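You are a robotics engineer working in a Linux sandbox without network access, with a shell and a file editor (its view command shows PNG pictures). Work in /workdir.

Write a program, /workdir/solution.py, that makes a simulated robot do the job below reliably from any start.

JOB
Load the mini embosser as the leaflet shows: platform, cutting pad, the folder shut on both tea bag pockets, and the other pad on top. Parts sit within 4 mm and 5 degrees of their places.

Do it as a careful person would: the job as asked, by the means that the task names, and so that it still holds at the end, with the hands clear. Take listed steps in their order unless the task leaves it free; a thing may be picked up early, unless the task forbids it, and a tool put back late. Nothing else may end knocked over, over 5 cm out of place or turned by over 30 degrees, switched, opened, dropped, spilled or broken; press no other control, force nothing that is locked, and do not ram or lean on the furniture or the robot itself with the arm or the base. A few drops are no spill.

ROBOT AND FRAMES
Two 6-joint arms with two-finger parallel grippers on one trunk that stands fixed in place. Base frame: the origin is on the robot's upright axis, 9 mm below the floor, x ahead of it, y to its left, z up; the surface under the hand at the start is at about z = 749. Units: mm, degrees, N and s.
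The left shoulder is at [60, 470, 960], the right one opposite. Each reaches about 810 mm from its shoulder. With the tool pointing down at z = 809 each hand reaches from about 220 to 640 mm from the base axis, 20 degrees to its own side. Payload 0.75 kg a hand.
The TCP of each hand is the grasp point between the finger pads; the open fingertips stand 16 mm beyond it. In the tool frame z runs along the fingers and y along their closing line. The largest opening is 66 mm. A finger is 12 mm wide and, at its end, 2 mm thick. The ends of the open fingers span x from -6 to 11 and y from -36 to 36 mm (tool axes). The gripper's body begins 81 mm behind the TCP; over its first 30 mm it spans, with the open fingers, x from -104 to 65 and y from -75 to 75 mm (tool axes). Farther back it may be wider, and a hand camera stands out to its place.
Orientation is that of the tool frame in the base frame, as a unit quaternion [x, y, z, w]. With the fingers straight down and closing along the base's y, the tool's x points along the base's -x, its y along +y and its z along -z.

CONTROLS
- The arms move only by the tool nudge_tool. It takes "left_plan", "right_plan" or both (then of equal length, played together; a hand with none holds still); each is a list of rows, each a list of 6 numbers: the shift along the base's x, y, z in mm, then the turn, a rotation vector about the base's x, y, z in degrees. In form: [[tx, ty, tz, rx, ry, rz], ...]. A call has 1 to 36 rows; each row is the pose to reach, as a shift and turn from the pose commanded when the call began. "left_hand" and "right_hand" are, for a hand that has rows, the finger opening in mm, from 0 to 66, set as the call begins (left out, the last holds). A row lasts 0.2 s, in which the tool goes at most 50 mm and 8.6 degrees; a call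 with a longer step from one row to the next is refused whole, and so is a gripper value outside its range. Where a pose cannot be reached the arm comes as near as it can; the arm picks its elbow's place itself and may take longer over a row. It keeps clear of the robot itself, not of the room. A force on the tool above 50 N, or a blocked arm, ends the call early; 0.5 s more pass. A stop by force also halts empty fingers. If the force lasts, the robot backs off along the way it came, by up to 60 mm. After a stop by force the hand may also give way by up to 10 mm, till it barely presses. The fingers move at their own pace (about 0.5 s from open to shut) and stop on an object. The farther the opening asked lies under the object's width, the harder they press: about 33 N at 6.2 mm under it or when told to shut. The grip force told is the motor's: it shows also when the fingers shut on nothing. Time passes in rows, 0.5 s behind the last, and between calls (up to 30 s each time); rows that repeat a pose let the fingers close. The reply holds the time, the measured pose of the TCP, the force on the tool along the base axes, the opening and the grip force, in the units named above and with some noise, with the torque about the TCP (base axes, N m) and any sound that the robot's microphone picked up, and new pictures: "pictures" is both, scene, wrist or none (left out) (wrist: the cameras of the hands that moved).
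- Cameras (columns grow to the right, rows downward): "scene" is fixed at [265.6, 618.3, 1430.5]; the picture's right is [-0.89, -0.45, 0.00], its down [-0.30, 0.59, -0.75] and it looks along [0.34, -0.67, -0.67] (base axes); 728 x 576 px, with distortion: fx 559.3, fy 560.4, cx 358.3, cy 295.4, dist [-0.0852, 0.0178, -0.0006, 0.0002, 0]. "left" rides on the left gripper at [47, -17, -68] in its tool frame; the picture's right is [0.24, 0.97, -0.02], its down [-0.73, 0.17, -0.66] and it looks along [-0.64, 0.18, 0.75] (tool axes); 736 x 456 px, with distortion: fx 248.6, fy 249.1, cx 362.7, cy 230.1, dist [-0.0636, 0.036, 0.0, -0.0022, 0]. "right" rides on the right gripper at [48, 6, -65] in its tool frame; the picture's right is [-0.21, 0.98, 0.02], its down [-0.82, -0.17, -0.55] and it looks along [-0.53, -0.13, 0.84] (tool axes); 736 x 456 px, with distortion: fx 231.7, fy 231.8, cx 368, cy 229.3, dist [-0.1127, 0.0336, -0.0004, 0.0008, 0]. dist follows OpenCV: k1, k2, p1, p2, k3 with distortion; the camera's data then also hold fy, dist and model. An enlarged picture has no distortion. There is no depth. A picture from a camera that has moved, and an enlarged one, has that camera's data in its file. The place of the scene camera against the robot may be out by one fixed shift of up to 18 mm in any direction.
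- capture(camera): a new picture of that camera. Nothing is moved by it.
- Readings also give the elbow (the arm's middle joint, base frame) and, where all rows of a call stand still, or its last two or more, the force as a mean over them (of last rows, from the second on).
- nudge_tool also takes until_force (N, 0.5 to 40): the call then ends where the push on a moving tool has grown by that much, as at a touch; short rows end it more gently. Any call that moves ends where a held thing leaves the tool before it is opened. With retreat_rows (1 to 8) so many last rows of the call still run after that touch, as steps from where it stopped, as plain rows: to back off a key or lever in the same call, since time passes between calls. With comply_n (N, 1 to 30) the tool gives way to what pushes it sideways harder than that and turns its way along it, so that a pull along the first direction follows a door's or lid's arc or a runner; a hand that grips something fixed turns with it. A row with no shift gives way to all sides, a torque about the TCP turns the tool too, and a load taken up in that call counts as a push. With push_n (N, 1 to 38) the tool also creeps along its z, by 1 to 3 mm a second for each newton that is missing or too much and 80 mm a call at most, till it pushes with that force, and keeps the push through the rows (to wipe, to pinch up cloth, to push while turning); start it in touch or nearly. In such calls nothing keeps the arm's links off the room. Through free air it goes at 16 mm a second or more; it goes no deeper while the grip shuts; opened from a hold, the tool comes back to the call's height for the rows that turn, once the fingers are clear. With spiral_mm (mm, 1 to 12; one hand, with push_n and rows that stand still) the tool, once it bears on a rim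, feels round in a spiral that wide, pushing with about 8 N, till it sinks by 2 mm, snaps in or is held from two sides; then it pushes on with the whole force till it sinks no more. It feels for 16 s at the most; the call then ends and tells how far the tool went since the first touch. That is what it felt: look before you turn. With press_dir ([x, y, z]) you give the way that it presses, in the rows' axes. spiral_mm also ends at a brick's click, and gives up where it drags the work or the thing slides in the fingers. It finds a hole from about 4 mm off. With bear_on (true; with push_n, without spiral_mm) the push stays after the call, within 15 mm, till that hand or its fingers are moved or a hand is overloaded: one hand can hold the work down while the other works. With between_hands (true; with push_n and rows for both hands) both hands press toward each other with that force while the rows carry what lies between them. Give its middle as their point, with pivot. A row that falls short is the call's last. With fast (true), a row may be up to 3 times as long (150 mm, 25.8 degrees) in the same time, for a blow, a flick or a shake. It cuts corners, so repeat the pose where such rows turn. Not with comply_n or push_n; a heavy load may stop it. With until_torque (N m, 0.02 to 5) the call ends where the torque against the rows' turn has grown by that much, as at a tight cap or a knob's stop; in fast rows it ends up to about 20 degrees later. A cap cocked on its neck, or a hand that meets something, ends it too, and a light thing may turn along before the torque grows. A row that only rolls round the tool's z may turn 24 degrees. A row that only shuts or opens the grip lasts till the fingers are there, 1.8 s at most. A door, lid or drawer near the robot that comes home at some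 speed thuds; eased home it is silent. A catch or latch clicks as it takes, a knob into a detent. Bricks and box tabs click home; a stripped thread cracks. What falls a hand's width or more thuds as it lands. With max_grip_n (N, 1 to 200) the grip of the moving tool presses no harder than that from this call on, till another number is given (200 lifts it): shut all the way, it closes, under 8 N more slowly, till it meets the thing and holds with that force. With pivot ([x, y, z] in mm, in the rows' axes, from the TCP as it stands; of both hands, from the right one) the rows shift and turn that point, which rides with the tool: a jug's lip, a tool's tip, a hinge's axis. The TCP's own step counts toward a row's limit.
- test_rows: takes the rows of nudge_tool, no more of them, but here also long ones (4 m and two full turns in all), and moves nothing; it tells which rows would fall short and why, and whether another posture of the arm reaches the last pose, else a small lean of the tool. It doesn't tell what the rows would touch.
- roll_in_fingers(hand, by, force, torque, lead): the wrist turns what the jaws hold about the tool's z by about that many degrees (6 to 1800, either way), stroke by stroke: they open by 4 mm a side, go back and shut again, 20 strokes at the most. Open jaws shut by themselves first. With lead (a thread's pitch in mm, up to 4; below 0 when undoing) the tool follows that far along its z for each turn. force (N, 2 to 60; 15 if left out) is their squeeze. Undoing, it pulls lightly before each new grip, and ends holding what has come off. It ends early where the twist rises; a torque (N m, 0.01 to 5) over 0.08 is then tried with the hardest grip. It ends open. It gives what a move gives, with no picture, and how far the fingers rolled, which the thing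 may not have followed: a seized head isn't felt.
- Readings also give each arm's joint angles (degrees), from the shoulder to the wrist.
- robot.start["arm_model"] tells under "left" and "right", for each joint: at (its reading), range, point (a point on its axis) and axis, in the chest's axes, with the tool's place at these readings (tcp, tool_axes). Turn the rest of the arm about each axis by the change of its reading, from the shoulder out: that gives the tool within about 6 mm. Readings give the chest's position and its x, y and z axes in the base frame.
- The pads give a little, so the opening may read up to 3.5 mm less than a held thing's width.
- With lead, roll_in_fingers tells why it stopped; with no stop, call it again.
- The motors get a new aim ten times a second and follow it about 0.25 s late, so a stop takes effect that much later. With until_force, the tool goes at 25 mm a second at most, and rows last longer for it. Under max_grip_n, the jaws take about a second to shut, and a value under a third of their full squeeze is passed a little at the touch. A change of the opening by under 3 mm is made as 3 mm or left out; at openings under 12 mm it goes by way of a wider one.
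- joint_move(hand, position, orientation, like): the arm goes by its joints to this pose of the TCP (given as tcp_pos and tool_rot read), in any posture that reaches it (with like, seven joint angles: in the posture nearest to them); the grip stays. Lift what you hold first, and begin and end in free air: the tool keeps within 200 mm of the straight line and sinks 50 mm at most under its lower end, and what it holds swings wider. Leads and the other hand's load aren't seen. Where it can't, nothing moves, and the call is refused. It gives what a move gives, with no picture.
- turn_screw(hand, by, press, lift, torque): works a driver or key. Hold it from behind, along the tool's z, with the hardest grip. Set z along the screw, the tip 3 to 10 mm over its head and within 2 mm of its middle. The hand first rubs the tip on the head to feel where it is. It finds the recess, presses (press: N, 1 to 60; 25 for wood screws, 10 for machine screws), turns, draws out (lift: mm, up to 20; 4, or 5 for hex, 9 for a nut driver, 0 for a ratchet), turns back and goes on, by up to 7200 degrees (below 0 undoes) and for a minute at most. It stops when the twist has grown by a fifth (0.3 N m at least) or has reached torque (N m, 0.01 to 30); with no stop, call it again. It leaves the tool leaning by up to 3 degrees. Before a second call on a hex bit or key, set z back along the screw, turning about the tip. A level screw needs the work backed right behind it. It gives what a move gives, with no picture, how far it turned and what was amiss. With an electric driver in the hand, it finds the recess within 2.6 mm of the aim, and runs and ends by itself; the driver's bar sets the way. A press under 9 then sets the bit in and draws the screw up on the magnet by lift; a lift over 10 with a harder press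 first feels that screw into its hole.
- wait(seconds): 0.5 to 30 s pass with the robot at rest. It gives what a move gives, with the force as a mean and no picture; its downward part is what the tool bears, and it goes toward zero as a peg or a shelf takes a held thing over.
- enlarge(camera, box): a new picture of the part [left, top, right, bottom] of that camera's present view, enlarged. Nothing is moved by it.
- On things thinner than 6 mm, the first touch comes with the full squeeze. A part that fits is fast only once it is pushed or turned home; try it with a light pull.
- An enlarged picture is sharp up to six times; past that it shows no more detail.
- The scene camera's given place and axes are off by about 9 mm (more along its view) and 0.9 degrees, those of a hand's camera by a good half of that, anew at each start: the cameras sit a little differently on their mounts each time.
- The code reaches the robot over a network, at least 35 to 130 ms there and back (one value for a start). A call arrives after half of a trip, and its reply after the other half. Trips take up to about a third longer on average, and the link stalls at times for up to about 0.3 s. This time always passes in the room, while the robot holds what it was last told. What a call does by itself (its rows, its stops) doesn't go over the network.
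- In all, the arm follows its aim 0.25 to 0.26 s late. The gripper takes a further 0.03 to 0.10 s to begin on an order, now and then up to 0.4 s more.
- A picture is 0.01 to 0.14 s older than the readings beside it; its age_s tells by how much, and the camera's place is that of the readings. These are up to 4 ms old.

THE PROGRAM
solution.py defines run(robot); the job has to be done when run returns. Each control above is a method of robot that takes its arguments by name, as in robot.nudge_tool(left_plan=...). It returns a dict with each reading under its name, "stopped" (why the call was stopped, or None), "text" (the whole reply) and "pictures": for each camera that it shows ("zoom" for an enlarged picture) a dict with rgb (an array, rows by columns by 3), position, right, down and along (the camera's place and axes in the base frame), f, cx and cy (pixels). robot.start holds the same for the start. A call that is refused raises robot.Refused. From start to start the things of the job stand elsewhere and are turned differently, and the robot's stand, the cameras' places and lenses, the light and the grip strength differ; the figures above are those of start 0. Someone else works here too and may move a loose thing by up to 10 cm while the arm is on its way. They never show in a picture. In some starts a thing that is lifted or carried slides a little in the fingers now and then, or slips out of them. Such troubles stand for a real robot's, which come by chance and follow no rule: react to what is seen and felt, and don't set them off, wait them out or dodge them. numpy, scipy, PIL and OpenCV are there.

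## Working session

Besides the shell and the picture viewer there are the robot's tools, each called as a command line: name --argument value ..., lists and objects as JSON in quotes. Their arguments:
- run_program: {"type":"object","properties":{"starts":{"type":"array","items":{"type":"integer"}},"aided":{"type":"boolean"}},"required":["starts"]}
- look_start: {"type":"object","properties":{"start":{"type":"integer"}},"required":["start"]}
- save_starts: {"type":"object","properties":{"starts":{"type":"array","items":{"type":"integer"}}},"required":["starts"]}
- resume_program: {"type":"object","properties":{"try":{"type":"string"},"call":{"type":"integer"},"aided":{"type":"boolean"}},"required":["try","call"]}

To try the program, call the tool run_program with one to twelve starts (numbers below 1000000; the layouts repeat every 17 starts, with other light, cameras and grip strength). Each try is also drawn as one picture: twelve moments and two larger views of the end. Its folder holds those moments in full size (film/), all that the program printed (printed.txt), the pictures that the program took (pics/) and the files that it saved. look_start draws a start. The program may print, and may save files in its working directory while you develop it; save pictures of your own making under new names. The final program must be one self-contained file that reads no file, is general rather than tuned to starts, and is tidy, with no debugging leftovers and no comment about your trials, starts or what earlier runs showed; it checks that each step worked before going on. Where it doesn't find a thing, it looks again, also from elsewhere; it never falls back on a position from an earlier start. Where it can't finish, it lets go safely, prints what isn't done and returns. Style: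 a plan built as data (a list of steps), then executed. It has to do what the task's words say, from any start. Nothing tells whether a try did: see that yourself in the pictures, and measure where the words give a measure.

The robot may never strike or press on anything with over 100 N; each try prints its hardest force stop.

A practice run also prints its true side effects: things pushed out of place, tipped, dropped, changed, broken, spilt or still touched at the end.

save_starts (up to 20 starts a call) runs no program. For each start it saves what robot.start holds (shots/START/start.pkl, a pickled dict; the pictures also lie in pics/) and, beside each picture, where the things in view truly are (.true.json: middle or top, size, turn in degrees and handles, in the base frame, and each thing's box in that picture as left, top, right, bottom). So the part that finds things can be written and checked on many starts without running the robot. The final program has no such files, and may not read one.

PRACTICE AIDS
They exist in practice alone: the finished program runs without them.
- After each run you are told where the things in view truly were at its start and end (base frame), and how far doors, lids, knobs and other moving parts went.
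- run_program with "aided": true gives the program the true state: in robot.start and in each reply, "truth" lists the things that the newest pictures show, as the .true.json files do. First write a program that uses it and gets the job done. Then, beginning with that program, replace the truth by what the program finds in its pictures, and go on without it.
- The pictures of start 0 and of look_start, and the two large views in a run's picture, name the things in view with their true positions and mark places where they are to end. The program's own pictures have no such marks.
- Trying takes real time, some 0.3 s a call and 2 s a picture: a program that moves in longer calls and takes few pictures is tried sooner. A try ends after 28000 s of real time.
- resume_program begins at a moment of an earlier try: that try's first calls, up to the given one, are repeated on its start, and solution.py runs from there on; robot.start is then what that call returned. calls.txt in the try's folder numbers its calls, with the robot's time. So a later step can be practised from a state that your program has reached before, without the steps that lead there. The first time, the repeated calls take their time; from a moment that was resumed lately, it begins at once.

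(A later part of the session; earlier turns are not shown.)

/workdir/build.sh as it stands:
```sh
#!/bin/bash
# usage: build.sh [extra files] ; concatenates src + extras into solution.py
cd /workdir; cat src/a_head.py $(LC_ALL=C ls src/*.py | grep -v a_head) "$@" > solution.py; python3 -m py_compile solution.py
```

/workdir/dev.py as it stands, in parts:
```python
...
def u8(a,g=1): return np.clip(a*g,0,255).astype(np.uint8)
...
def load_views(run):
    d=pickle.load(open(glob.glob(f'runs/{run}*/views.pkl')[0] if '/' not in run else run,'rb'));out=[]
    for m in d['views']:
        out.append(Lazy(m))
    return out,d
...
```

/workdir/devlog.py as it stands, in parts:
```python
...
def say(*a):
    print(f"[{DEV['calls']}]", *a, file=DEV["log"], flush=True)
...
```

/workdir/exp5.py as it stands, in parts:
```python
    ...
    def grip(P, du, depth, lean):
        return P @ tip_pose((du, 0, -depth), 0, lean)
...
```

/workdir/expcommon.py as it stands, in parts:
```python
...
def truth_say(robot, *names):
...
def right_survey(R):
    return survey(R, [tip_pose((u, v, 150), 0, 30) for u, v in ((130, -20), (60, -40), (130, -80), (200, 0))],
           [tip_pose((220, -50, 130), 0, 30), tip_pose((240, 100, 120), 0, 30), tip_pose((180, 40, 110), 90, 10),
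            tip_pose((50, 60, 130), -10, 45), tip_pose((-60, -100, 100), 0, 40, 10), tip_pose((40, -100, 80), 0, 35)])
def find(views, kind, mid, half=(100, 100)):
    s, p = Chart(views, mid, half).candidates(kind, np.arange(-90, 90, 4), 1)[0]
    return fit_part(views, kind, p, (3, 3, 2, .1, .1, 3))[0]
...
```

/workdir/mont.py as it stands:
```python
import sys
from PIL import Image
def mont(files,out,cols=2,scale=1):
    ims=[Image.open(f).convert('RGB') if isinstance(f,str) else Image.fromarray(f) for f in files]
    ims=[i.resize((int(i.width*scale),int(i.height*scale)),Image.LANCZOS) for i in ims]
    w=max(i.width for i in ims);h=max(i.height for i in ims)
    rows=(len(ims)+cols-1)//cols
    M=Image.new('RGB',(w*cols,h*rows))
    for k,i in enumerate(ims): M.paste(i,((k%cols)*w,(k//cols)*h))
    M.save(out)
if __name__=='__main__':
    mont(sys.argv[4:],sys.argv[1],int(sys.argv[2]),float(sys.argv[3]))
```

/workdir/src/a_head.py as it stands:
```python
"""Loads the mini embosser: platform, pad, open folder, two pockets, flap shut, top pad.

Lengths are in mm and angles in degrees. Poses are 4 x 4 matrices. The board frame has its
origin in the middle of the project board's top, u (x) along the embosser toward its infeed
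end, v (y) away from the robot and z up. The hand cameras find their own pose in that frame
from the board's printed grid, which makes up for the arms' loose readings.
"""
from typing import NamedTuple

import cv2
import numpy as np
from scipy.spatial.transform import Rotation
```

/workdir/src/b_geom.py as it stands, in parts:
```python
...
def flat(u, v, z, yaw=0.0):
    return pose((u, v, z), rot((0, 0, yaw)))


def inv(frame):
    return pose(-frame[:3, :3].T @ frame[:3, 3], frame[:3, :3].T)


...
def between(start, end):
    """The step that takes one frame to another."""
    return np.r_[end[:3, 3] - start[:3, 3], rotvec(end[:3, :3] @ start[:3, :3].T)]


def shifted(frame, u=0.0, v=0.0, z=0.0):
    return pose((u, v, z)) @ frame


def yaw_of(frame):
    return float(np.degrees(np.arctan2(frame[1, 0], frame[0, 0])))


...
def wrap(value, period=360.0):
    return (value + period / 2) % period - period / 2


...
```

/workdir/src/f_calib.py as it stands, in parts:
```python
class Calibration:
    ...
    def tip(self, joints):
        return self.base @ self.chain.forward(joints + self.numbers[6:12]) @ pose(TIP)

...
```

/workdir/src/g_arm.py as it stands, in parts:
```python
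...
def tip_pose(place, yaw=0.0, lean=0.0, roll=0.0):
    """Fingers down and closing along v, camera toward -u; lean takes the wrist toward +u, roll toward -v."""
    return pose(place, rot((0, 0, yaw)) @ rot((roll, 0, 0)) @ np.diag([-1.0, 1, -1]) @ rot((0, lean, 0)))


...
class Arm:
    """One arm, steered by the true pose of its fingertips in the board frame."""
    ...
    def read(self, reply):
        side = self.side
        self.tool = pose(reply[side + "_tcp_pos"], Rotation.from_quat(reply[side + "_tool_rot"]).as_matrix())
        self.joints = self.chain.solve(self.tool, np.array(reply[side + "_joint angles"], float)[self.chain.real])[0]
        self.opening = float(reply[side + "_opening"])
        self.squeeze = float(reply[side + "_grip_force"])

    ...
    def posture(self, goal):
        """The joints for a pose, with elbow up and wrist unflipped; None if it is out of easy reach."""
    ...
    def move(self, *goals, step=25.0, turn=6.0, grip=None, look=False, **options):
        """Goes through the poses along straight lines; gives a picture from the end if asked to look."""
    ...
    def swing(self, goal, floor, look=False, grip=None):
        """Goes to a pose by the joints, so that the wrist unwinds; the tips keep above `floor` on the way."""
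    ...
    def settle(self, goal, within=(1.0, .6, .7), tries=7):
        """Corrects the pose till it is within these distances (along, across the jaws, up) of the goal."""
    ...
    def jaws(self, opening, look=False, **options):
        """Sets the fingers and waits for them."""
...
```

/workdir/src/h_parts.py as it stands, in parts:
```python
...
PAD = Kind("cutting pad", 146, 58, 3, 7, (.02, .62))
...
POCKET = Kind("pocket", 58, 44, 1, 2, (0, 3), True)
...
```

```bash
cd /workdir && python3 - <<'EOF'
exec(open('dev.py').read())
a,_=load_views('011_start3');D={v.call:v for v in a}
g=lambda v:u8(255*(v.rgb/255)**.6)
mont([g(D[i]()) for i in (16,40,51,52,90,91,114,123,142)],'my/a.png',3,.8)
EOF
```

```text
(no output)
```

View /workdir/my/a.png

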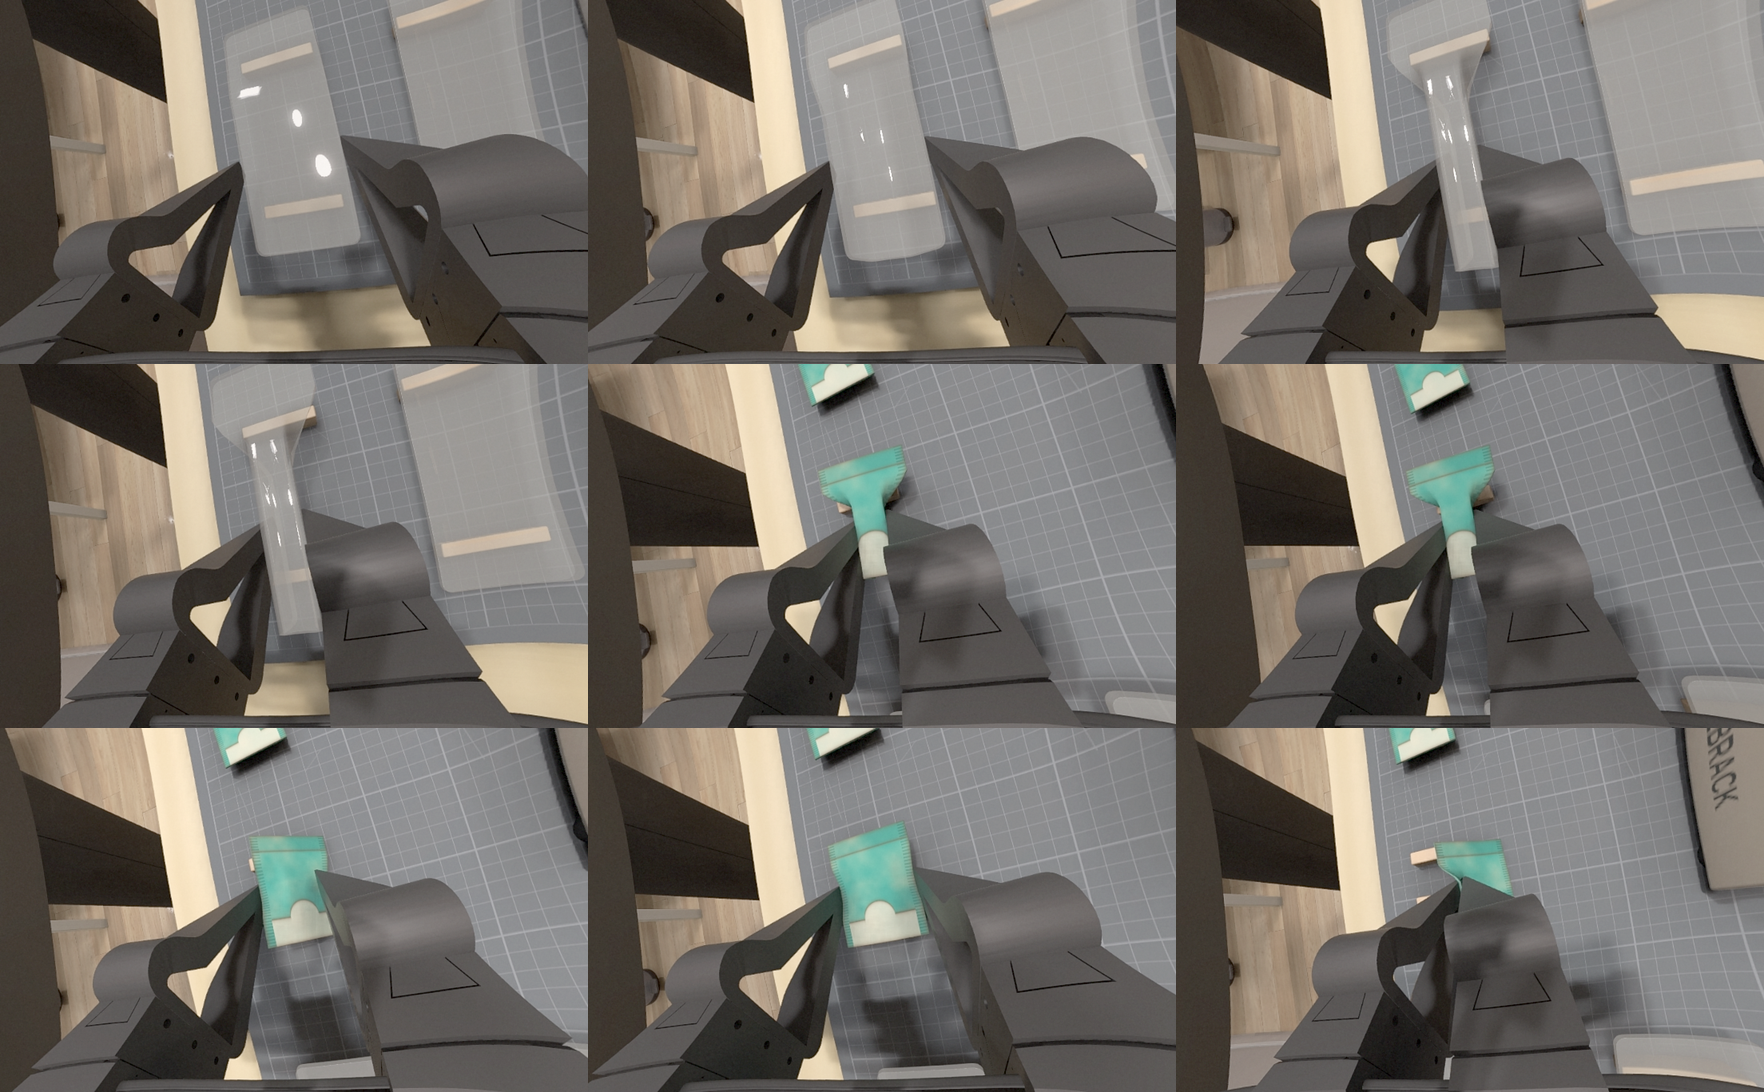

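```bash
cd /workdir
python3 - <<'EOF'
exec(open('dev.py').read())
a,d=load_views('011_start3')
for c,n,r in d['replies']:
    if 80<=c<=125 and 'right_tcp_pos' in r:
        b=[t['centre'] for t in r.get('truth',[]) if 'board' in t['name']]
        print(c,r['right_tcp_pos'],r['right_force'],r['right_joint angles'],r['right_opening'],b)
print(d['replies'][86][2]['text'])
EOF
```

```text
80 [384.7, -360.5, 777.4] [-6.3, -1.0, 5.6] [-1.7, 26.3, 0.0, 125.6, 55.8, 46.0, 35.6] 18.9 [[463.0, -101.0, 748.0]]
81 [384.7, -360.7, 777.2] [-6.6, -0.9, 4.5] [-1.7, 26.3, 0.0, 125.6, 55.8, 46.0, 35.7] 65.5 [[463.0, -101.0, 748.0]]
82 [384.3, -360.9, 806.2] [7.5, 0.2, -7.7] [-1.8, 21.2, 0.0, 125.8, 52.1, 49.1, 41.0] 65.5 [[463.0, -101.0, 748.0]]
83 [383.9, -361.0, 847.1] [-0.6, 0.5, -8.0] [-1.8, 14.5, 0.0, 125.1, 47.5, 53.9, 48.4] 65.5 [[463.0, -101.0, 748.0]]
84 [363.4, -161.1, 802.3] [-6.9, -6.2, 4.4] [32.0, 25.2, 0.0, 119.3, 68.5, 32.9, 60.3] 65.5 [[463.0, -101.0, 748.0]]
85 [361.7, -160.7, 783.6] [0.5, -1.3, 4.1] [32.3, 28.1, 0.0, 119.3, 72.4, 31.7, 56.5] 65.5 [[463.0, -101.0, 748.0]]
86 [363.1, -159.6, 769.5] [-5.5, -5.1, 6.0] [32.6, 30.5, 0.0, 118.8, 75.2, 30.6, 53.0] 65.5 [[463.0, -101.0, 748.0]]
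87 [361.3, -161.4, 768.9] [7.9, 5.4, -8.0] [32.5, 30.4, 0.0, 119.3, 76.0, 30.6, 52.4] 65.5 [[463.0, -101.0, 748.0]]
88 [362.8, -162.4, 770.2] [2.4, 0.2, -7.5] [32.3, 30.2, 0.0, 119.3, 75.6, 30.6, 52.4] 65.5 [[463.0, -101.0, 748.0]]
89 [365.6, -161.3, 772.3] [2.8, 3.4, -0.5] [32.1, 30.1, 0.0, 119.1, 76.1, 30.7, 51.9] 12.0 [[463.0, -101.0, 748.0]]
90 [365.6, -161.3, 772.3] [3.5, 3.0, 0.3] [32.1, 30.1, 0.0, 119.1, 76.1, 30.7, 51.9] 12.0 [[463.0, -101.0, 748.0]]
91 [362.5, -161.1, 781.6] [5.2, 3.8, -9.1] [32.3, 28.4, 0.0, 119.4, 73.3, 31.3, 55.5] 12.0 [[463.0, -101.0, 748.0]]
92 [362.4, -161.1, 781.6] [5.4, 3.1, -9.0] [32.3, 28.4, 0.0, 119.4, 73.3, 31.3, 55.5] 12.0 [[463.0, -101.0, 748.0]]
94 [362.3, -160.5, 772.6] [-5.9, -5.2, 5.6] [32.6, 29.7, 0.0, 119.2, 75.1, 30.4, 53.1] 12.0 [[463.0, -101.0, 748.0]]
95 [364.4, -159.7, 773.3] [-1.0, -2.7, 3.6] [32.6, 29.8, 0.0, 119.1, 75.5, 30.2, 52.7] 65.9 [[463.0, -101.0, 748.0]]
96 [362.2, -161.5, 799.9] [5.0, 4.4, -8.6] [32.3, 25.3, 0.0, 119.5, 68.3, 32.3, 61.2] 65.9 [[463.0, -101.0, 748.0]]
97 [362.0, -160.9, 801.6] [-1.1, 1.0, -7.4] [32.3, 25.2, 0.0, 119.5, 68.4, 32.6, 60.5] 65.9 [[463.0, -101.0, 748.0]]
98 [361.8, -163.1, 782.8] [-7.1, -3.2, 4.7] [31.6, 28.4, 0.0, 118.7, 70.4, 33.2, 55.7] 65.9 [[463.0, -101.0, 748.0]]
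99 [363.6, -164.6, 771.4] [-4.8, -3.8, 5.3] [31.5, 30.3, 0.0, 118.5, 72.6, 32.3, 52.6] 65.9 [[463.0, -101.0, 748.0]]
100 [362.1, -163.3, 773.0] [5.8, 4.1, -8.1] [31.8, 30.0, 0.0, 118.5, 72.0, 32.4, 53.6] 65.9 [[463.0, -101.0, 748.0]]
101 [360.9, -162.7, 774.1] [5.8, 2.5, -1.0] [31.9, 29.8, 0.0, 118.7, 72.5, 32.5, 53.4] 12.6 [[463.0, -101.0, 748.0]]
102 [360.9, -162.7, 774.1] [5.5, 2.9, -1.9] [31.9, 29.8, 0.0, 118.7, 72.5, 32.5, 53.4] 12.6 [[463.0, -101.0, 748.0]]
103 [362.1, -163.1, 784.7] [5.1, 5.5, -9.4] [31.7, 28.2, 0.0, 118.8, 70.6, 33.0, 55.4] 12.6 [[463.0, -101.0, 748.0]]
104 [362.1, -163.1, 784.7] [5.0, 4.8, -9.1] [31.7, 28.2, 0.0, 118.8, 70.6, 33.0, 55.4] 12.6 [[463.0, -101.0, 748.0]]
106 [362.9, -163.5, 774.4] [-7.1, -5.3, 5.9] [31.7, 29.8, 0.0, 118.6, 72.2, 32.4, 53.3] 12.6 [[463.0, -101.0, 748.0]]
107 [363.2, -163.6, 774.4] [-6.3, -5.0, 5.0] [31.7, 29.8, 0.0, 118.6, 72.3, 32.4, 53.4] 65.9 [[463.0, -101.0, 748.0]]
108 [363.3, -163.3, 802.4] [7.8, 5.6, -8.0] [31.6, 25.4, 0.0, 118.7, 66.1, 34.1, 60.8] 65.9 [[463.0, -101.0, 748.0]]
109 [362.3, -160.8, 800.6] [9.3, 5.4, -7.1] [32.4, 25.3, 0.0, 119.2, 67.9, 32.5, 61.3] 65.9 [[463.0, -101.0, 748.0]]
110 [360.4, -167.2, 782.1] [-3.1, -1.4, 3.6] [31.6, 27.9, 0.0, 120.0, 72.0, 31.9, 55.3] 65.9 [[463.0, -101.0, 748.0]]
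111 [361.2, -166.5, 783.6] [-8.3, -3.5, 4.2] [31.5, 27.9, 0.0, 119.8, 72.1, 32.4, 54.6] 65.9 [[463.0, -101.0, 748.0]]
112 [362.1, -166.4, 774.9] [-7.8, -4.4, 5.6] [31.5, 29.3, 0.0, 119.8, 74.6, 31.8, 51.9] 65.9 [[463.0, -101.0, 748.0]]
113 [366.5, -165.4, 776.0] [1.5, -0.8, 4.1] [31.4, 29.4, 0.0, 119.1, 74.3, 31.5, 52.5] 30.4 [[463.0, -101.0, 748.0]]
114 [366.6, -165.4, 776.0] [0.9, -0.6, 3.7] [31.4, 29.4, 0.0, 119.1, 74.3, 31.5, 52.5] 30.4 [[463.0, -101.0, 748.0]]
115 [362.9, -166.2, 784.8] [1.0, 0.6, -0.4] [31.6, 27.6, 0.0, 119.8, 71.8, 32.0, 55.3] 0.0 [[463.0, -101.0, 748.0]]
116 [362.7, -166.4, 784.7] [0.4, -0.6, 0.3] [31.6, 27.6, 0.0, 119.8, 71.7, 32.0, 55.3] 65.9 [[463.0, -101.0, 748.0]]
117 [360.3, -167.8, 801.9] [8.2, 5.5, -8.9] [31.6, 24.6, 0.0, 120.1, 66.7, 33.2, 60.8] 65.9 [[463.0, -101.0, 748.0]]
118 [361.3, -161.3, 800.5] [-6.2, -5.3, 3.1] [32.3, 25.3, 0.0, 119.4, 68.2, 32.7, 61.3] 65.9 [[463.0, -101.0, 748.0]]
119 [375.8, -165.9, 783.9] [-4.0, -2.2, 4.0] [30.2, 29.3, 0.0, 116.4, 68.0, 34.1, 57.8] 65.9 [[463.0, -101.0, 748.0]]
120 [377.8, -168.6, 771.8] [3.0, 1.0, 3.3] [30.0, 31.1, 0.0, 116.6, 70.8, 32.9, 54.2] 65.9 [[463.0, -101.0, 748.0]]
121 [375.9, -166.8, 772.2] [8.4, 3.5, -9.1] [30.3, 31.0, 0.0, 116.6, 70.8, 33.0, 54.7] 65.9 [[463.0, -101.0, 748.0]]
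122 [367.1, -164.7, 771.7] [0.8, 0.2, -0.3] [30.9, 30.9, 0.0, 117.1, 70.3, 33.7, 54.5] 42.8 [[463.0, -101.0, 748.0]]
123 [366.6, -164.7, 771.5] [-2.6, 0.2, -0.5] [31.0, 30.9, 0.0, 117.2, 70.2, 33.7, 54.9] 41.6 [[463.0, -101.0, 748.0]]
124 [377.0, -166.9, 786.3] [2.0, 1.0, -6.5] [30.0, 28.9, 0.0, 116.7, 68.2, 34.0, 57.0] 10.5 [[463.0, -101.0, 748.0]]
125 [377.3, -166.6, 786.6] [3.7, 2.7, -6.3] [30.0, 28.9, 0.0, 116.7, 68.5, 34.1, 56.7] 10.5 [[463.0, -101.0, 748.0]]
t: 164.0
left_tcp_pos: [382.7, 292.5, 988.8]
left_tool_rot: [-0.496, 0.864, -0.044, -0.074]
left_force: [6.3, -2.8, -0.7]
left_torque: [0.03, -0.1, -0.01]
left_opening: 65.9
left_grip_force: 0.0
left_joint angles: [23.4, 3.6, 0.0, 99.9, 10.1, 77.7, 80.9]
left_elbow: [132.0, 439.0, 1255.9]
right_tcp_pos: [361.3, -161.4, 768.9]
right_tool_rot: [0.659, 0.684, 0.229, -0.212]
right_force: [7.9, 5.4, -8.0]
right_torque: [0.01, 0.04, 0.14]
right_opening: 65.5
right_grip_force: 0.2
right_joint angles: [32.5, 30.4, 0.0, 119.3, 76.0, 30.6, 52.4]
right_elbow: [231.0, -360.9, 1189.0]
right joints allow a turn about the tool's z of: [120.0, -220.0]
chest position: [0.0, -0.0, 959.9]
chest axes: [[1.0, 0.0, 0.0], [0.0, 1.0, 0.0], [0.0, 0.0, 1.0]]
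```

```bash
cd /workdir && cat > exp5.py <<'EOF'
def body(robot):
    L, R = Arm(robot, 'left'), Arm(robot, 'right')
    L.swing(tip_pose((-350, -60, 220), 150, 10), 150)
    vs = right_survey(R)
    def grip(P, du, depth, lean):
        return P @ tip_pose((du, 0, -depth), 0, lean)
    def level(P, z): return flat(P[0, 3], P[1, 3], z, wrap(yaw_of(P), 180))
    def take(kind, P, du, depth, lean, force, to, op=66):
        g = grip(P, du, depth, lean)
        v = R.move(shifted(g, z=depth + 25), grip=op, look=True)
        P = level(find([v], kind, P[:3, 3]), P[2, 3]); g = grip(P, du, depth, lean)
        R.move(shifted(g, z=depth + 8), step=8); R.settle(shifted(g, z=depth + 8), (2, 1, 2))
        R.move(g, step=5); R.settle(g, tries=4)
        R.jaws(to, max_grip_n=force); o = R.opening; R.jaws(to, True)
        say(kind.name, P[:3, 3], 'depth', depth, 'force', force, 'to', to, 'open', o, R.opening, R.squeeze, 'tip', between(g, R.tip))
        return g, inv(R.tip) @ P
    for kind, mid, tests in ((POCKET, (40, -110, 11), ((3, 200, 44), (3, 200, 43.5), (3, 200, 43), (3, 200, 42), (3, 1, 41), (3, 2, 41), (3, 3, 42), (3, 1, 30), (3, 5, 42, 1), (-2.5, 5, 42), (-1.8, 5, 42), (-1, 5, 42), (-1, 5, 38))),
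                             (PAD, (220, -100, 13), ((3, 200, 57.5), (3, 200, 57), (3, 5, 56), (3, 4, 54), (2, 5, 55), (3, 5, 55, 1), (-1, 5, 55), (0, 5, 55), (1, 5, 55)))):
        P = level(find(vs, kind, mid), mid[2])
        R.move(shifted(R.tip, z=40))
        op = 66 if kind is PAD else 54
        for depth, force, to, *away in tests:
            g, _ = take(kind, P, 30 if kind is PAD else 0, depth, 35, force, to, op)
            try:
                R.move(shifted(g, z=12), step=4, look=True); say('  lifted', R.opening, R.tip[2, 3] - g[2, 3])
                robot.wait(seconds=3); truth_say(robot, kind.name)
                if away:
                    d = (0, 70) if kind is POCKET else (0, 52)
                    if kind is PAD: d = (-140, 10); 
                    if kind is PAD: R.move(shifted(g, z=30), shifted(g, -150, 80, 30)); d = (-150, 80)
                    if kind is POCKET: d = (-70, 60)
                    R.move(shifted(g, *d, 12)); g = shifted(g, *d, -7); P = shifted(P, *d, -10)
                R.move(shifted(g, z=1), step=4); say('  back', R.opening)
            except Trouble as e: say('  ', e)
            R.jaws(op)
            R.move(shifted(g, z=30))
EOF
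./build.sh devlog.py expcommon.py exp5.py
```

```text
(no output)
```

run_program --starts '[3]' --aided true

```text
start 3: the program ran to its end; ended at 530 s after 314 calls; force stops 0; side effects: none; picture: runs/012_start3/film.png
truly, at the start (base frame, mm): mini platform middle [568.0, -313.0, 755.0], turned 99.0 degrees; mini cutting pad middle [479.0, -321.0, 760.0], turned -88.0 degrees; mini embossing folder middle [339.0, 125.0, 761.0], turned 92.0 degrees; small tea bag pocket middle [349.0, -33.0, 759.0], turned -82.0 degrees; small tea bag pocket middle [356.0, -147.0, 759.0], turned -90.0 degrees; mini cutting pad middle [376.0, -327.0, 760.0], turned -86.0 degrees; mini folder flap middle [282.0, 123.0, 761.0], turned to 180.0 degrees (shut 0.0, open 180.0); mini crank middle [512.0, -6.0, 814.0], turned to -0.0 degrees (shut 0.0, open 360.0); grey project board middle [463.0, -101.0, 748.0], turned -87.0 degrees; mini embosser middle [535.0, -34.0, 797.0], turned -87.0 degrees; mini roller middle [533.0, -12.0, 767.0], turned to -0.0 degrees (shut 0.0, open 360.0)
truly, at the end (base frame, mm): mini cutting pad middle [479.0, -321.0, 760.0], turned -88.0 degrees; mini embossing folder middle [339.0, 124.0, 761.0], turned 92.0 degrees; small tea bag pocket middle [333.0, -35.0, 759.0], turned -85.0 degrees; small tea bag pocket middle [352.0, -167.0, 759.0], turned -89.0 degrees; mini cutting pad middle [447.0, -166.0, 749.0], turned -83.0 degrees; grey project board middle [463.0, -101.0, 748.0], turned -87.0 degrees; mini embosser middle [535.0, -35.0, 797.0], turned -87.0 degrees; mini crank middle [512.0, -7.0, 814.0], turned to -0.7 degrees (shut 0.0, open 360.0); mini roller middle [533.0, -12.0, 767.0], turned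 to -0.7 degrees (shut 0.0, open 360.0); mini folder flap middle [282.0, 122.0, 761.0], turned to 180.0 degrees (shut 0.0, open 180.0); leaflet middle [771.0, 13.0, 869.0], turned -101.0 degrees
truly, parts that move: mini folder flap turns from 0 (shut) to 180 (open) degrees: 180 at the start, 180 to 180 on the way, 180 at the end; mini crank turns from 0 (shut) to 360 (open) degrees: -0 at the start, -0.7 to -0 on the way, -0.7 at the end; mini roller turns from 0 (shut) to 360 (open) degrees: -0 at the start, -0.7 to -0 on the way, -0.7 at the end
```

```bash
cd /workdir && tail -n +9 runs/012_start3/dev.txt | grep -v "  4. \|\[ -7"
```

```text
[18] pocket [  40.09 -109.77   11.  ] depth 3 force 200 to 44 open 44.1 44.1 0.0 tip [-0.62  1.1   0.52  0.27  0.29 -0.35]
[19]   lifted 44.1 10.97283037283362
[21]    T small tea bag pocket [  41. -109.   21.] -3.0 0 
[22]   back 44.1
[33] pocket [  39.23 -108.06   11.  ] depth 3 force 200 to 43.5 open 43.3 43.3 0.4 tip [ 1.63 -0.33  0.05  0.07 -0.34 -0.02]
[34]   lifted 43.3 9.808977078045277
[36]    T small tea bag pocket [  39. -108.   22.] -3.0 0 
[37]   back 43.3
[44] pocket [  38.41 -108.11   11.  ] depth 3 force 200 to 43 open 42.8 42.8 0.0 tip [-1.07  1.82 -0.37  0.38  0.02 -0.18]
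[45]   lifted 42.8 12.352124258833229
[47]    T small tea bag pocket [  40. -107.   28.] -3.0 3 
[48]   back 42.8
[57] pocket [  40.48 -110.38   11.  ] depth 3 force 200 to 42 open 42.0 42.0 1.0 tip [ 0.55 -0.07 -0.26  0.24 -0.28 -0.14]
[58]   lifted 42.0 11.187009873652038
[60]    T small tea bag pocket [  41. -110.   25.] -2.0 1 
[61]   back 42.0
[68] !! stopped in row 4 (right hand): the held thing left the tool; the commanded pose is now the measured one []
[69] pocket [  42.66 -111.14   11.  ] depth 3 force 1 to 41 open 39.3 39.3 0.3 tip [ 0.43  1.34 -0.39  0.14  0.01 -0.15]
[70]   lifted 39.5 16.868122137350333
[72]    T small tea bag pocket [  42. -110.   32.] -2.0 1 
[73]   back 39.5
[82] pocket [  45.85 -111.13   11.  ] depth 3 force 2 to 41 open 41.8 41.8 1.7 tip [-0.38 -0.96  0.05 -0.13  0.26  0.01]
[83] !! stopped in row 5 (right hand): the held thing left the tool; the commanded pose is now the measured one []
[83]    the right arm was stopped: stopped in row 5 (right hand): the held thing left the tool; the commanded pose is now the measured one
[92] pocket [  51.84 -112.76   11.  ] depth 3 force 3 to 42 open 41.4 41.4 1.1 tip [-0.73  1.33  0.02  0.33 -0.23 -0.25]
[93]   lifted 41.4 12.81868848818068
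[95]    T small tea bag pocket [  53. -112.   28.] -3.0 1 
[96]   back 40.7
[106] pocket [  55.65 -114.33   11.  ] depth 3 force 1 to 30 open 41.2 41.2 0.9 tip [ 0.41  0.06  1.19 -0.01  0.06 -0.01]
[107]   lifted 41.2 10.872917374349889
[109]    T small tea bag pocket [  57. -116.   24.] -2.0 1 
[110]   back 41.2
[117] pocket [  57.18 -115.05   11.  ] depth 3 force 5 to 42 open 41.8 41.8 1.0 tip [ 0.55  2.55  0.31 -0.01  0.08 -0.25]
[118]   lifted 41.4 12.103951050217304
[120]    T small tea bag pocket [  59. -114.   11.] -2.0 10 
[122]   back 41.4
[135]   lifted 42.2 10.889657814368496
[137]    T small tea bag pocket [  59. -114.   11.] -2.0 0 
[138]   back 42.8
[152]   lifted 40.3 7.283931352191794
[154]    T small tea bag pocket [  59. -114.   11.] -2.0 0 
[155]   back 42.6
[166] !! stopped in row 3 (right hand): the held thing left the tool; the commanded pose is now the measured one []
[168]   lifted 40.9 21.178425334063185
[170]    T small tea bag pocket [  59. -114.   11.] -2.0 0 
[171]   back 40.9
[182] !! stopped in row 4 (right hand): the held thing left the tool; the commanded pose is now the measured one []
[184]   lifted 37.2 18.546708551638346
[186]    T small tea bag pocket [  60. -114.   11.] -2.0 0 
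[187]   back 37.2
[200] cutting pad [220.62 -99.43  13.  ] depth 3 force 200 to 57.5 open 58.0 58.0 3.1 tip [-0.55 -1.15 -0.14 -0.02  0.05 -0.05]
[201]   lifted 58.0 12.496540576356548
[203]    T mini cutting pad [220. -99.  18.] 1.0 9 
[204]   back 58.0
[213] cutting pad [220.91 -99.65  13.  ] depth 3 force 200 to 57 open 57.5 57.5 2.5 tip [ 0.2  -0.69 -1.09  0.06  0.03  0.07]
[214]   lifted 57.8 11.788711556740726
[216]    T mini cutting pad [222. -98.  18.] 1.0 10 
[217]   back 57.8
[228] cutting pad [ 220.24 -101.25   13.  ] depth 3 force 5 to 56 open 56.5 56.5 1.7 tip [-0.98 -2.15 -1.69 -0.17  0.23  0.1 ]
[229]   lifted 56.5 11.575569809280072
[231]    T mini cutting pad [ 223. -100.   21.] 0.0 13 
[232]   back 56.5
[240] !! stopped in row 4 (right hand): the held thing left the tool; the commanded pose is now the measured one []
[241] cutting pad [ 219.31 -101.91   13.  ] depth 3 force 4 to 54 open 53.1 53.1 2.7 tip [ 0.47  2.81  1.42  0.58 -0.01 -0.  ]
[242]   lifted 52.5 6.664177691500804
[244]    T mini cutting pad [218. -99.  11.] 2.0 0 
[245]   back 52.5
[257] cutting pad [ 217.19 -100.3    13.  ] depth 2 force 5 to 55 open 54.0 54.0 2.2 tip [-0.05  0.03  0.7   0.29 -0.08  0.26]
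[258]   lifted 53.3 11.6590565456765
[260]    T mini cutting pad [ 217. -102.   11.] 2.0 1 
[261]   back 53.3
[268] cutting pad [ 216.81 -103.38   13.  ] depth 3 force 5 to 55 open 55.4 55.4 2.1 tip [ 0.28 -1.4  -0.93 -0.24 -0.13  0.09]
[269]   lifted 55.4 11.279317537241973
[271]    T mini cutting pad [ 217. -102.   20.] 1.0 14 
[274]   back 55.4
[281] cutting pad [ 64.92 -23.41   3.  ] depth -1 force 5 to 55 open 53.8 53.8 1.7 tip [-0.26  1.08  0.38  0.04 -0.04  0.05]
[282]   lifted 53.1 14.30922977856925
[284]    T mini cutting pad [ 65. -20.   2.] 3.0 0 
[285]   back 53.1
[295] cutting pad [ 64.15 -19.41   3.  ] depth 0 force 5 to 55 open 53.3 53.3 2.1 tip [-0.3   0.05 -0.54  0.17  0.18  0.1 ]
[296]   lifted 55.9 13.325704943749077
[298]    T mini cutting pad [ 64. -19.   2.] 4.0 0 
[299]   back 55.9
[308] cutting pad [ 63.21 -19.72   3.  ] depth 1 force 5 to 55 open 56.7 54.2 2.5 tip [-0.22  1.09  0.04 -0.02  0.08  0.16]
[309]   lifted 53.5 11.884586307714223
[311]    T mini cutting pad [ 64. -19.   2.] 4.0 0 
[312]   back 53.5
[314] cpu 15.082211347
```

```bash
cd /workdir && python3 - <<'EOF'
exec(open('dev.py').read())
a,d=load_views('012_start3');D={v.call:v for v in a}
g=lambda v:cv2.resize(u8(255*(v.rgb/255)**.6)[60:340,240:500],None,fx=1.7,fy=1.7,interpolation=cv2.INTER_CUBIC)
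mont([g(D[i]()) for i in (19,34,45,58,201,229,241,257,281,295,308,309)],'my/a.png',4,1)
for c,n,r in d['replies']:
    if (10<=c<=45 or 219<c<243) and 'right_tcp_pos' in r:
        print(c,r['t'],r['right_tcp_pos'],r['right_opening'],r['right_grip_force'],end=' | ' if c%2 else '\n')
EOF
```

```text
10 35.3 [371.6, -159.9, 881.5] 65.9 0.0
11 37.5 [362.1, -160.3, 800.8] 54.0 0.1 | 12 39.5 [362.4, -161.3, 782.5] 54.0 0.1
13 41.3 [360.9, -160.7, 772.0] 54.0 0.0 | 14 42.4 [365.4, -161.7, 775.4] 54.0 0.1
15 44.0 [361.4, -162.0, 772.5] 54.0 0.0 | 16 45.0 [362.2, -160.7, 772.5] 54.0 0.1
17 46.3 [363.6, -160.8, 772.7] 44.1 0.0 | 18 47.6 [363.6, -160.8, 772.7] 44.1 0.0
19 49.7 [362.3, -161.5, 783.3] 44.1 0.0 | 20 53.4 [362.2, -161.5, 783.3] 44.1 0.2
22 55.4 [364.5, -159.9, 774.9] 44.1 0.4
23 57.0 [364.4, -160.0, 774.7] 54.0 0.1 | 24 58.7 [359.7, -162.0, 801.9] 54.0 0.2
25 59.9 [362.0, -162.0, 799.4] 54.0 0.0 | 26 61.9 [364.2, -159.9, 783.6] 54.0 0.0
27 63.6 [364.7, -159.6, 773.2] 54.0 0.0 | 28 64.7 [363.4, -161.5, 770.8] 54.0 0.0
29 66.3 [363.4, -159.9, 771.4] 54.0 0.1 | 30 67.2 [365.1, -159.7, 772.6] 54.0 0.0
31 68.2 [364.3, -161.2, 772.5] 54.0 0.0 | 32 69.7 [363.9, -162.0, 772.3] 43.3 0.4
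33 71.1 [363.9, -162.0, 772.3] 43.3 0.4 | 34 72.8 [363.3, -161.0, 782.1] 43.3 0.3
35 76.4 [363.3, -161.0, 782.1] 43.3 0.9 | 37 78.0 [364.2, -160.3, 774.7] 43.3 0.6 | 38 79.6 [365.0, -161.2, 774.2] 54.2 0.0
39 81.3 [363.9, -159.9, 803.5] 54.2 0.0 | 40 82.9 [362.4, -161.0, 799.6] 54.2 0.1
41 84.9 [363.6, -159.6, 784.0] 54.2 0.2 | 42 86.7 [364.1, -159.4, 771.7] 54.2 0.1
43 88.6 [365.8, -158.5, 771.8] 42.8 0.2 | 44 90.0 [365.8, -158.5, 771.8] 42.8 0.0
45 91.8 [364.5, -159.3, 784.6] 42.8 0.1 | 220 380.8 [385.0, -369.8, 801.9] 65.7 0.1
221 382.8 [383.4, -369.3, 784.8] 65.7 0.0 | 222 384.2 [383.7, -370.4, 775.5] 65.7 0.0
223 385.1 [382.7, -370.5, 773.6] 65.7 0.1 | 224 386.3 [385.4, -369.2, 774.4] 65.7 0.2
225 387.2 [384.3, -369.6, 775.3] 65.7 0.0 | 226 388.4 [382.6, -369.4, 773.0] 65.7 0.0
227 390.1 [382.0, -369.4, 772.3] 56.5 2.8 | 228 391.5 [382.0, -369.4, 772.3] 56.5 1.7
229 393.4 [384.3, -371.2, 785.8] 56.5 2.6 | 230 397.1 [384.3, -371.2, 785.8] 56.5 2.4
232 398.7 [383.8, -369.8, 775.1] 56.5 1.9
233 400.2 [383.4, -369.3, 773.9] 65.9 0.1 | 234 402.0 [385.4, -369.8, 803.6] 65.9 0.0
235 403.1 [385.2, -369.6, 803.3] 65.9 0.0 | 236 405.2 [381.0, -369.2, 784.8] 65.9 0.1
237 406.4 [384.2, -370.4, 786.8] 65.9 0.1 | 238 407.9 [381.7, -367.7, 773.2] 65.9 0.1
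239 409.1 [383.7, -368.7, 773.7] 65.9 0.0 | 240 411.1 [386.1, -369.7, 775.5] 53.1 2.3
241 412.5 [386.1, -369.7, 775.5] 53.1 2.7 | 242 413.9 [381.5, -369.1, 780.8] 52.5 0.0
```

View /workdir/my/a.png

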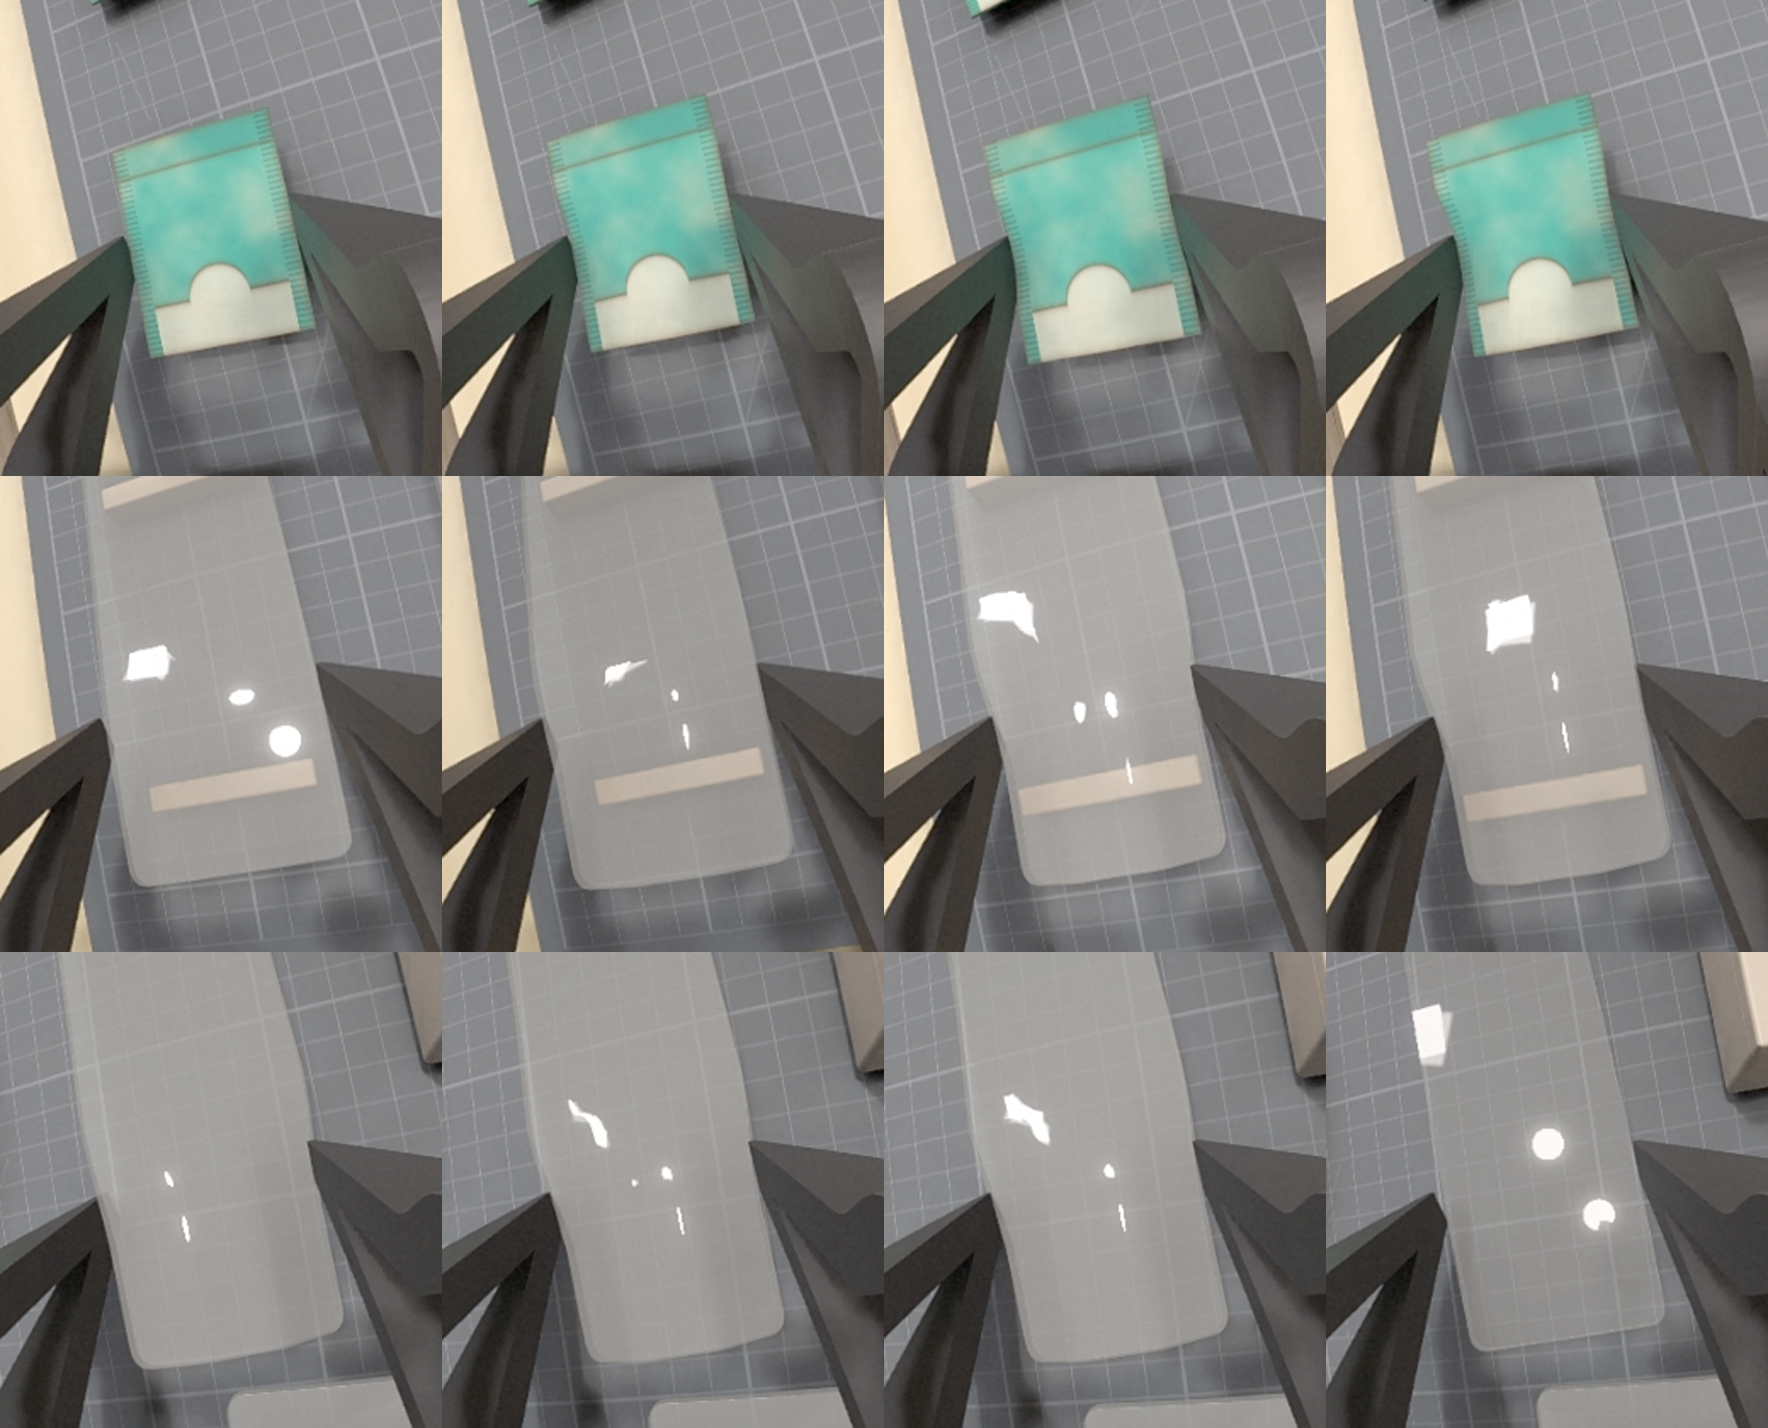

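```bash
cd /workdir
python3 - <<'EOF'
exec(open('dev.py').read())
class Rb: pass
for s in (10,0,13,15,2,8,7,3,5,1):
    rb=Rb();rb.start=pickle.load(open(f'shots/{s}/start.pkl','rb'))
    T={}
    for c in('scene','left','right'):
        for t in json.load(open(f'shots/{s}/pics/000_{c}.true.json'))['things']: T[t['name']]=t
    b=T['grey project board'];R=Arm(rb,'right');R.model.board=flat(*b['centre'],b['yaw'])
    out=[]
    t=time.time()
    for p,roll in(((15,75,44),0),((15,75,75),0),((-16,75,49),0),((-10,75,49),0),((-10,75,49),5),((45,105,75),0),((45,105,135),0),((70,130,40),0),((70,130,50),-20),((270,75,10),0),((60,-25,10),0)):
        ok=[l for l in range(0,80,2) if R.posture(tip_pose(p,0,l,roll)) is not None]
        out.append(f'{ok[0]}-{ok[-1]}' if ok else None)
    print(s,out,round((time.time()-t)/440,4),R.posture(tip_pose((-10,75,49),0,58)))
EOF
python3 mont.py my/a.png 6 0.42 $(for s in $(seq 0 16); do echo shots/$s/pics/000_scene.png; done)
```

```text
10 [None, None, None, None, None, None, None, None, None, '0-56', '0-78'] 0.0008 None
0 ['32-68', '34-78', '46-60', '42-64', '32-68', '44-64', '48-78', None, None, '0-72', '0-78'] 0.0016 [26.28 65.26 46.15 64.71 58.79 82.76]
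13 ['24-78', '24-78', '32-74', '30-76', '24-76', '30-78', '34-78', '40-58', None, '0-78', '0-78'] 0.0021 [25.88 60.71 56.86 69.39 52.54 77.87]
15 ['20-78', '22-78', '30-74', '28-76', '20-76', '26-78', '32-78', '36-56', None, '0-78', '0-78'] 0.0021 [28.19 60.34 58.67 70.   53.44 75.53]
2 ['22-70', '24-78', '30-66', '28-68', '20-70', '34-66', '40-78', None, None, '0-64', '0-78'] 0.0019 [26.18 63.08 52.73 66.09 61.22 75.9 ]
8 ['20-74', '22-78', '28-72', '26-72', '18-74', '30-72', '36-78', None, None, '0-70', '0-78'] 0.002 [22.75 61.2  55.56 66.98 59.55 75.53]
7 ['10-78', '12-78', '18-78', '18-78', '10-78', '16-78', '22-78', '22-66', None, '0-78', '0-78'] 0.0024 [22.56 56.57 66.47 71.95 54.25 69.9 ]
3 ['2-78', '4-78', '10-78', '8-78', '2-78', '8-78', '14-78', '14-66', None, '0-72', '0-78'] 0.0025 [22.2  55.32 69.79 71.23 57.81 65.85]
5 ['0-78', '0-78', '0-78', '0-78', '0-78', '0-78', '0-78', '0-78', '0-78', '0-78', '0-78'] 0.0028 [ 27.47  41.8  101.21  91.17  47.63  45.1 ]
1 ['0-78', '0-78', '0-78', '0-78', '0-78', '0-78', '0-78', '0-78', '0-78', '0-78', '0-78'] 0.0029 [ 20.58  42.02 100.11  85.8   51.24  46.15]
```

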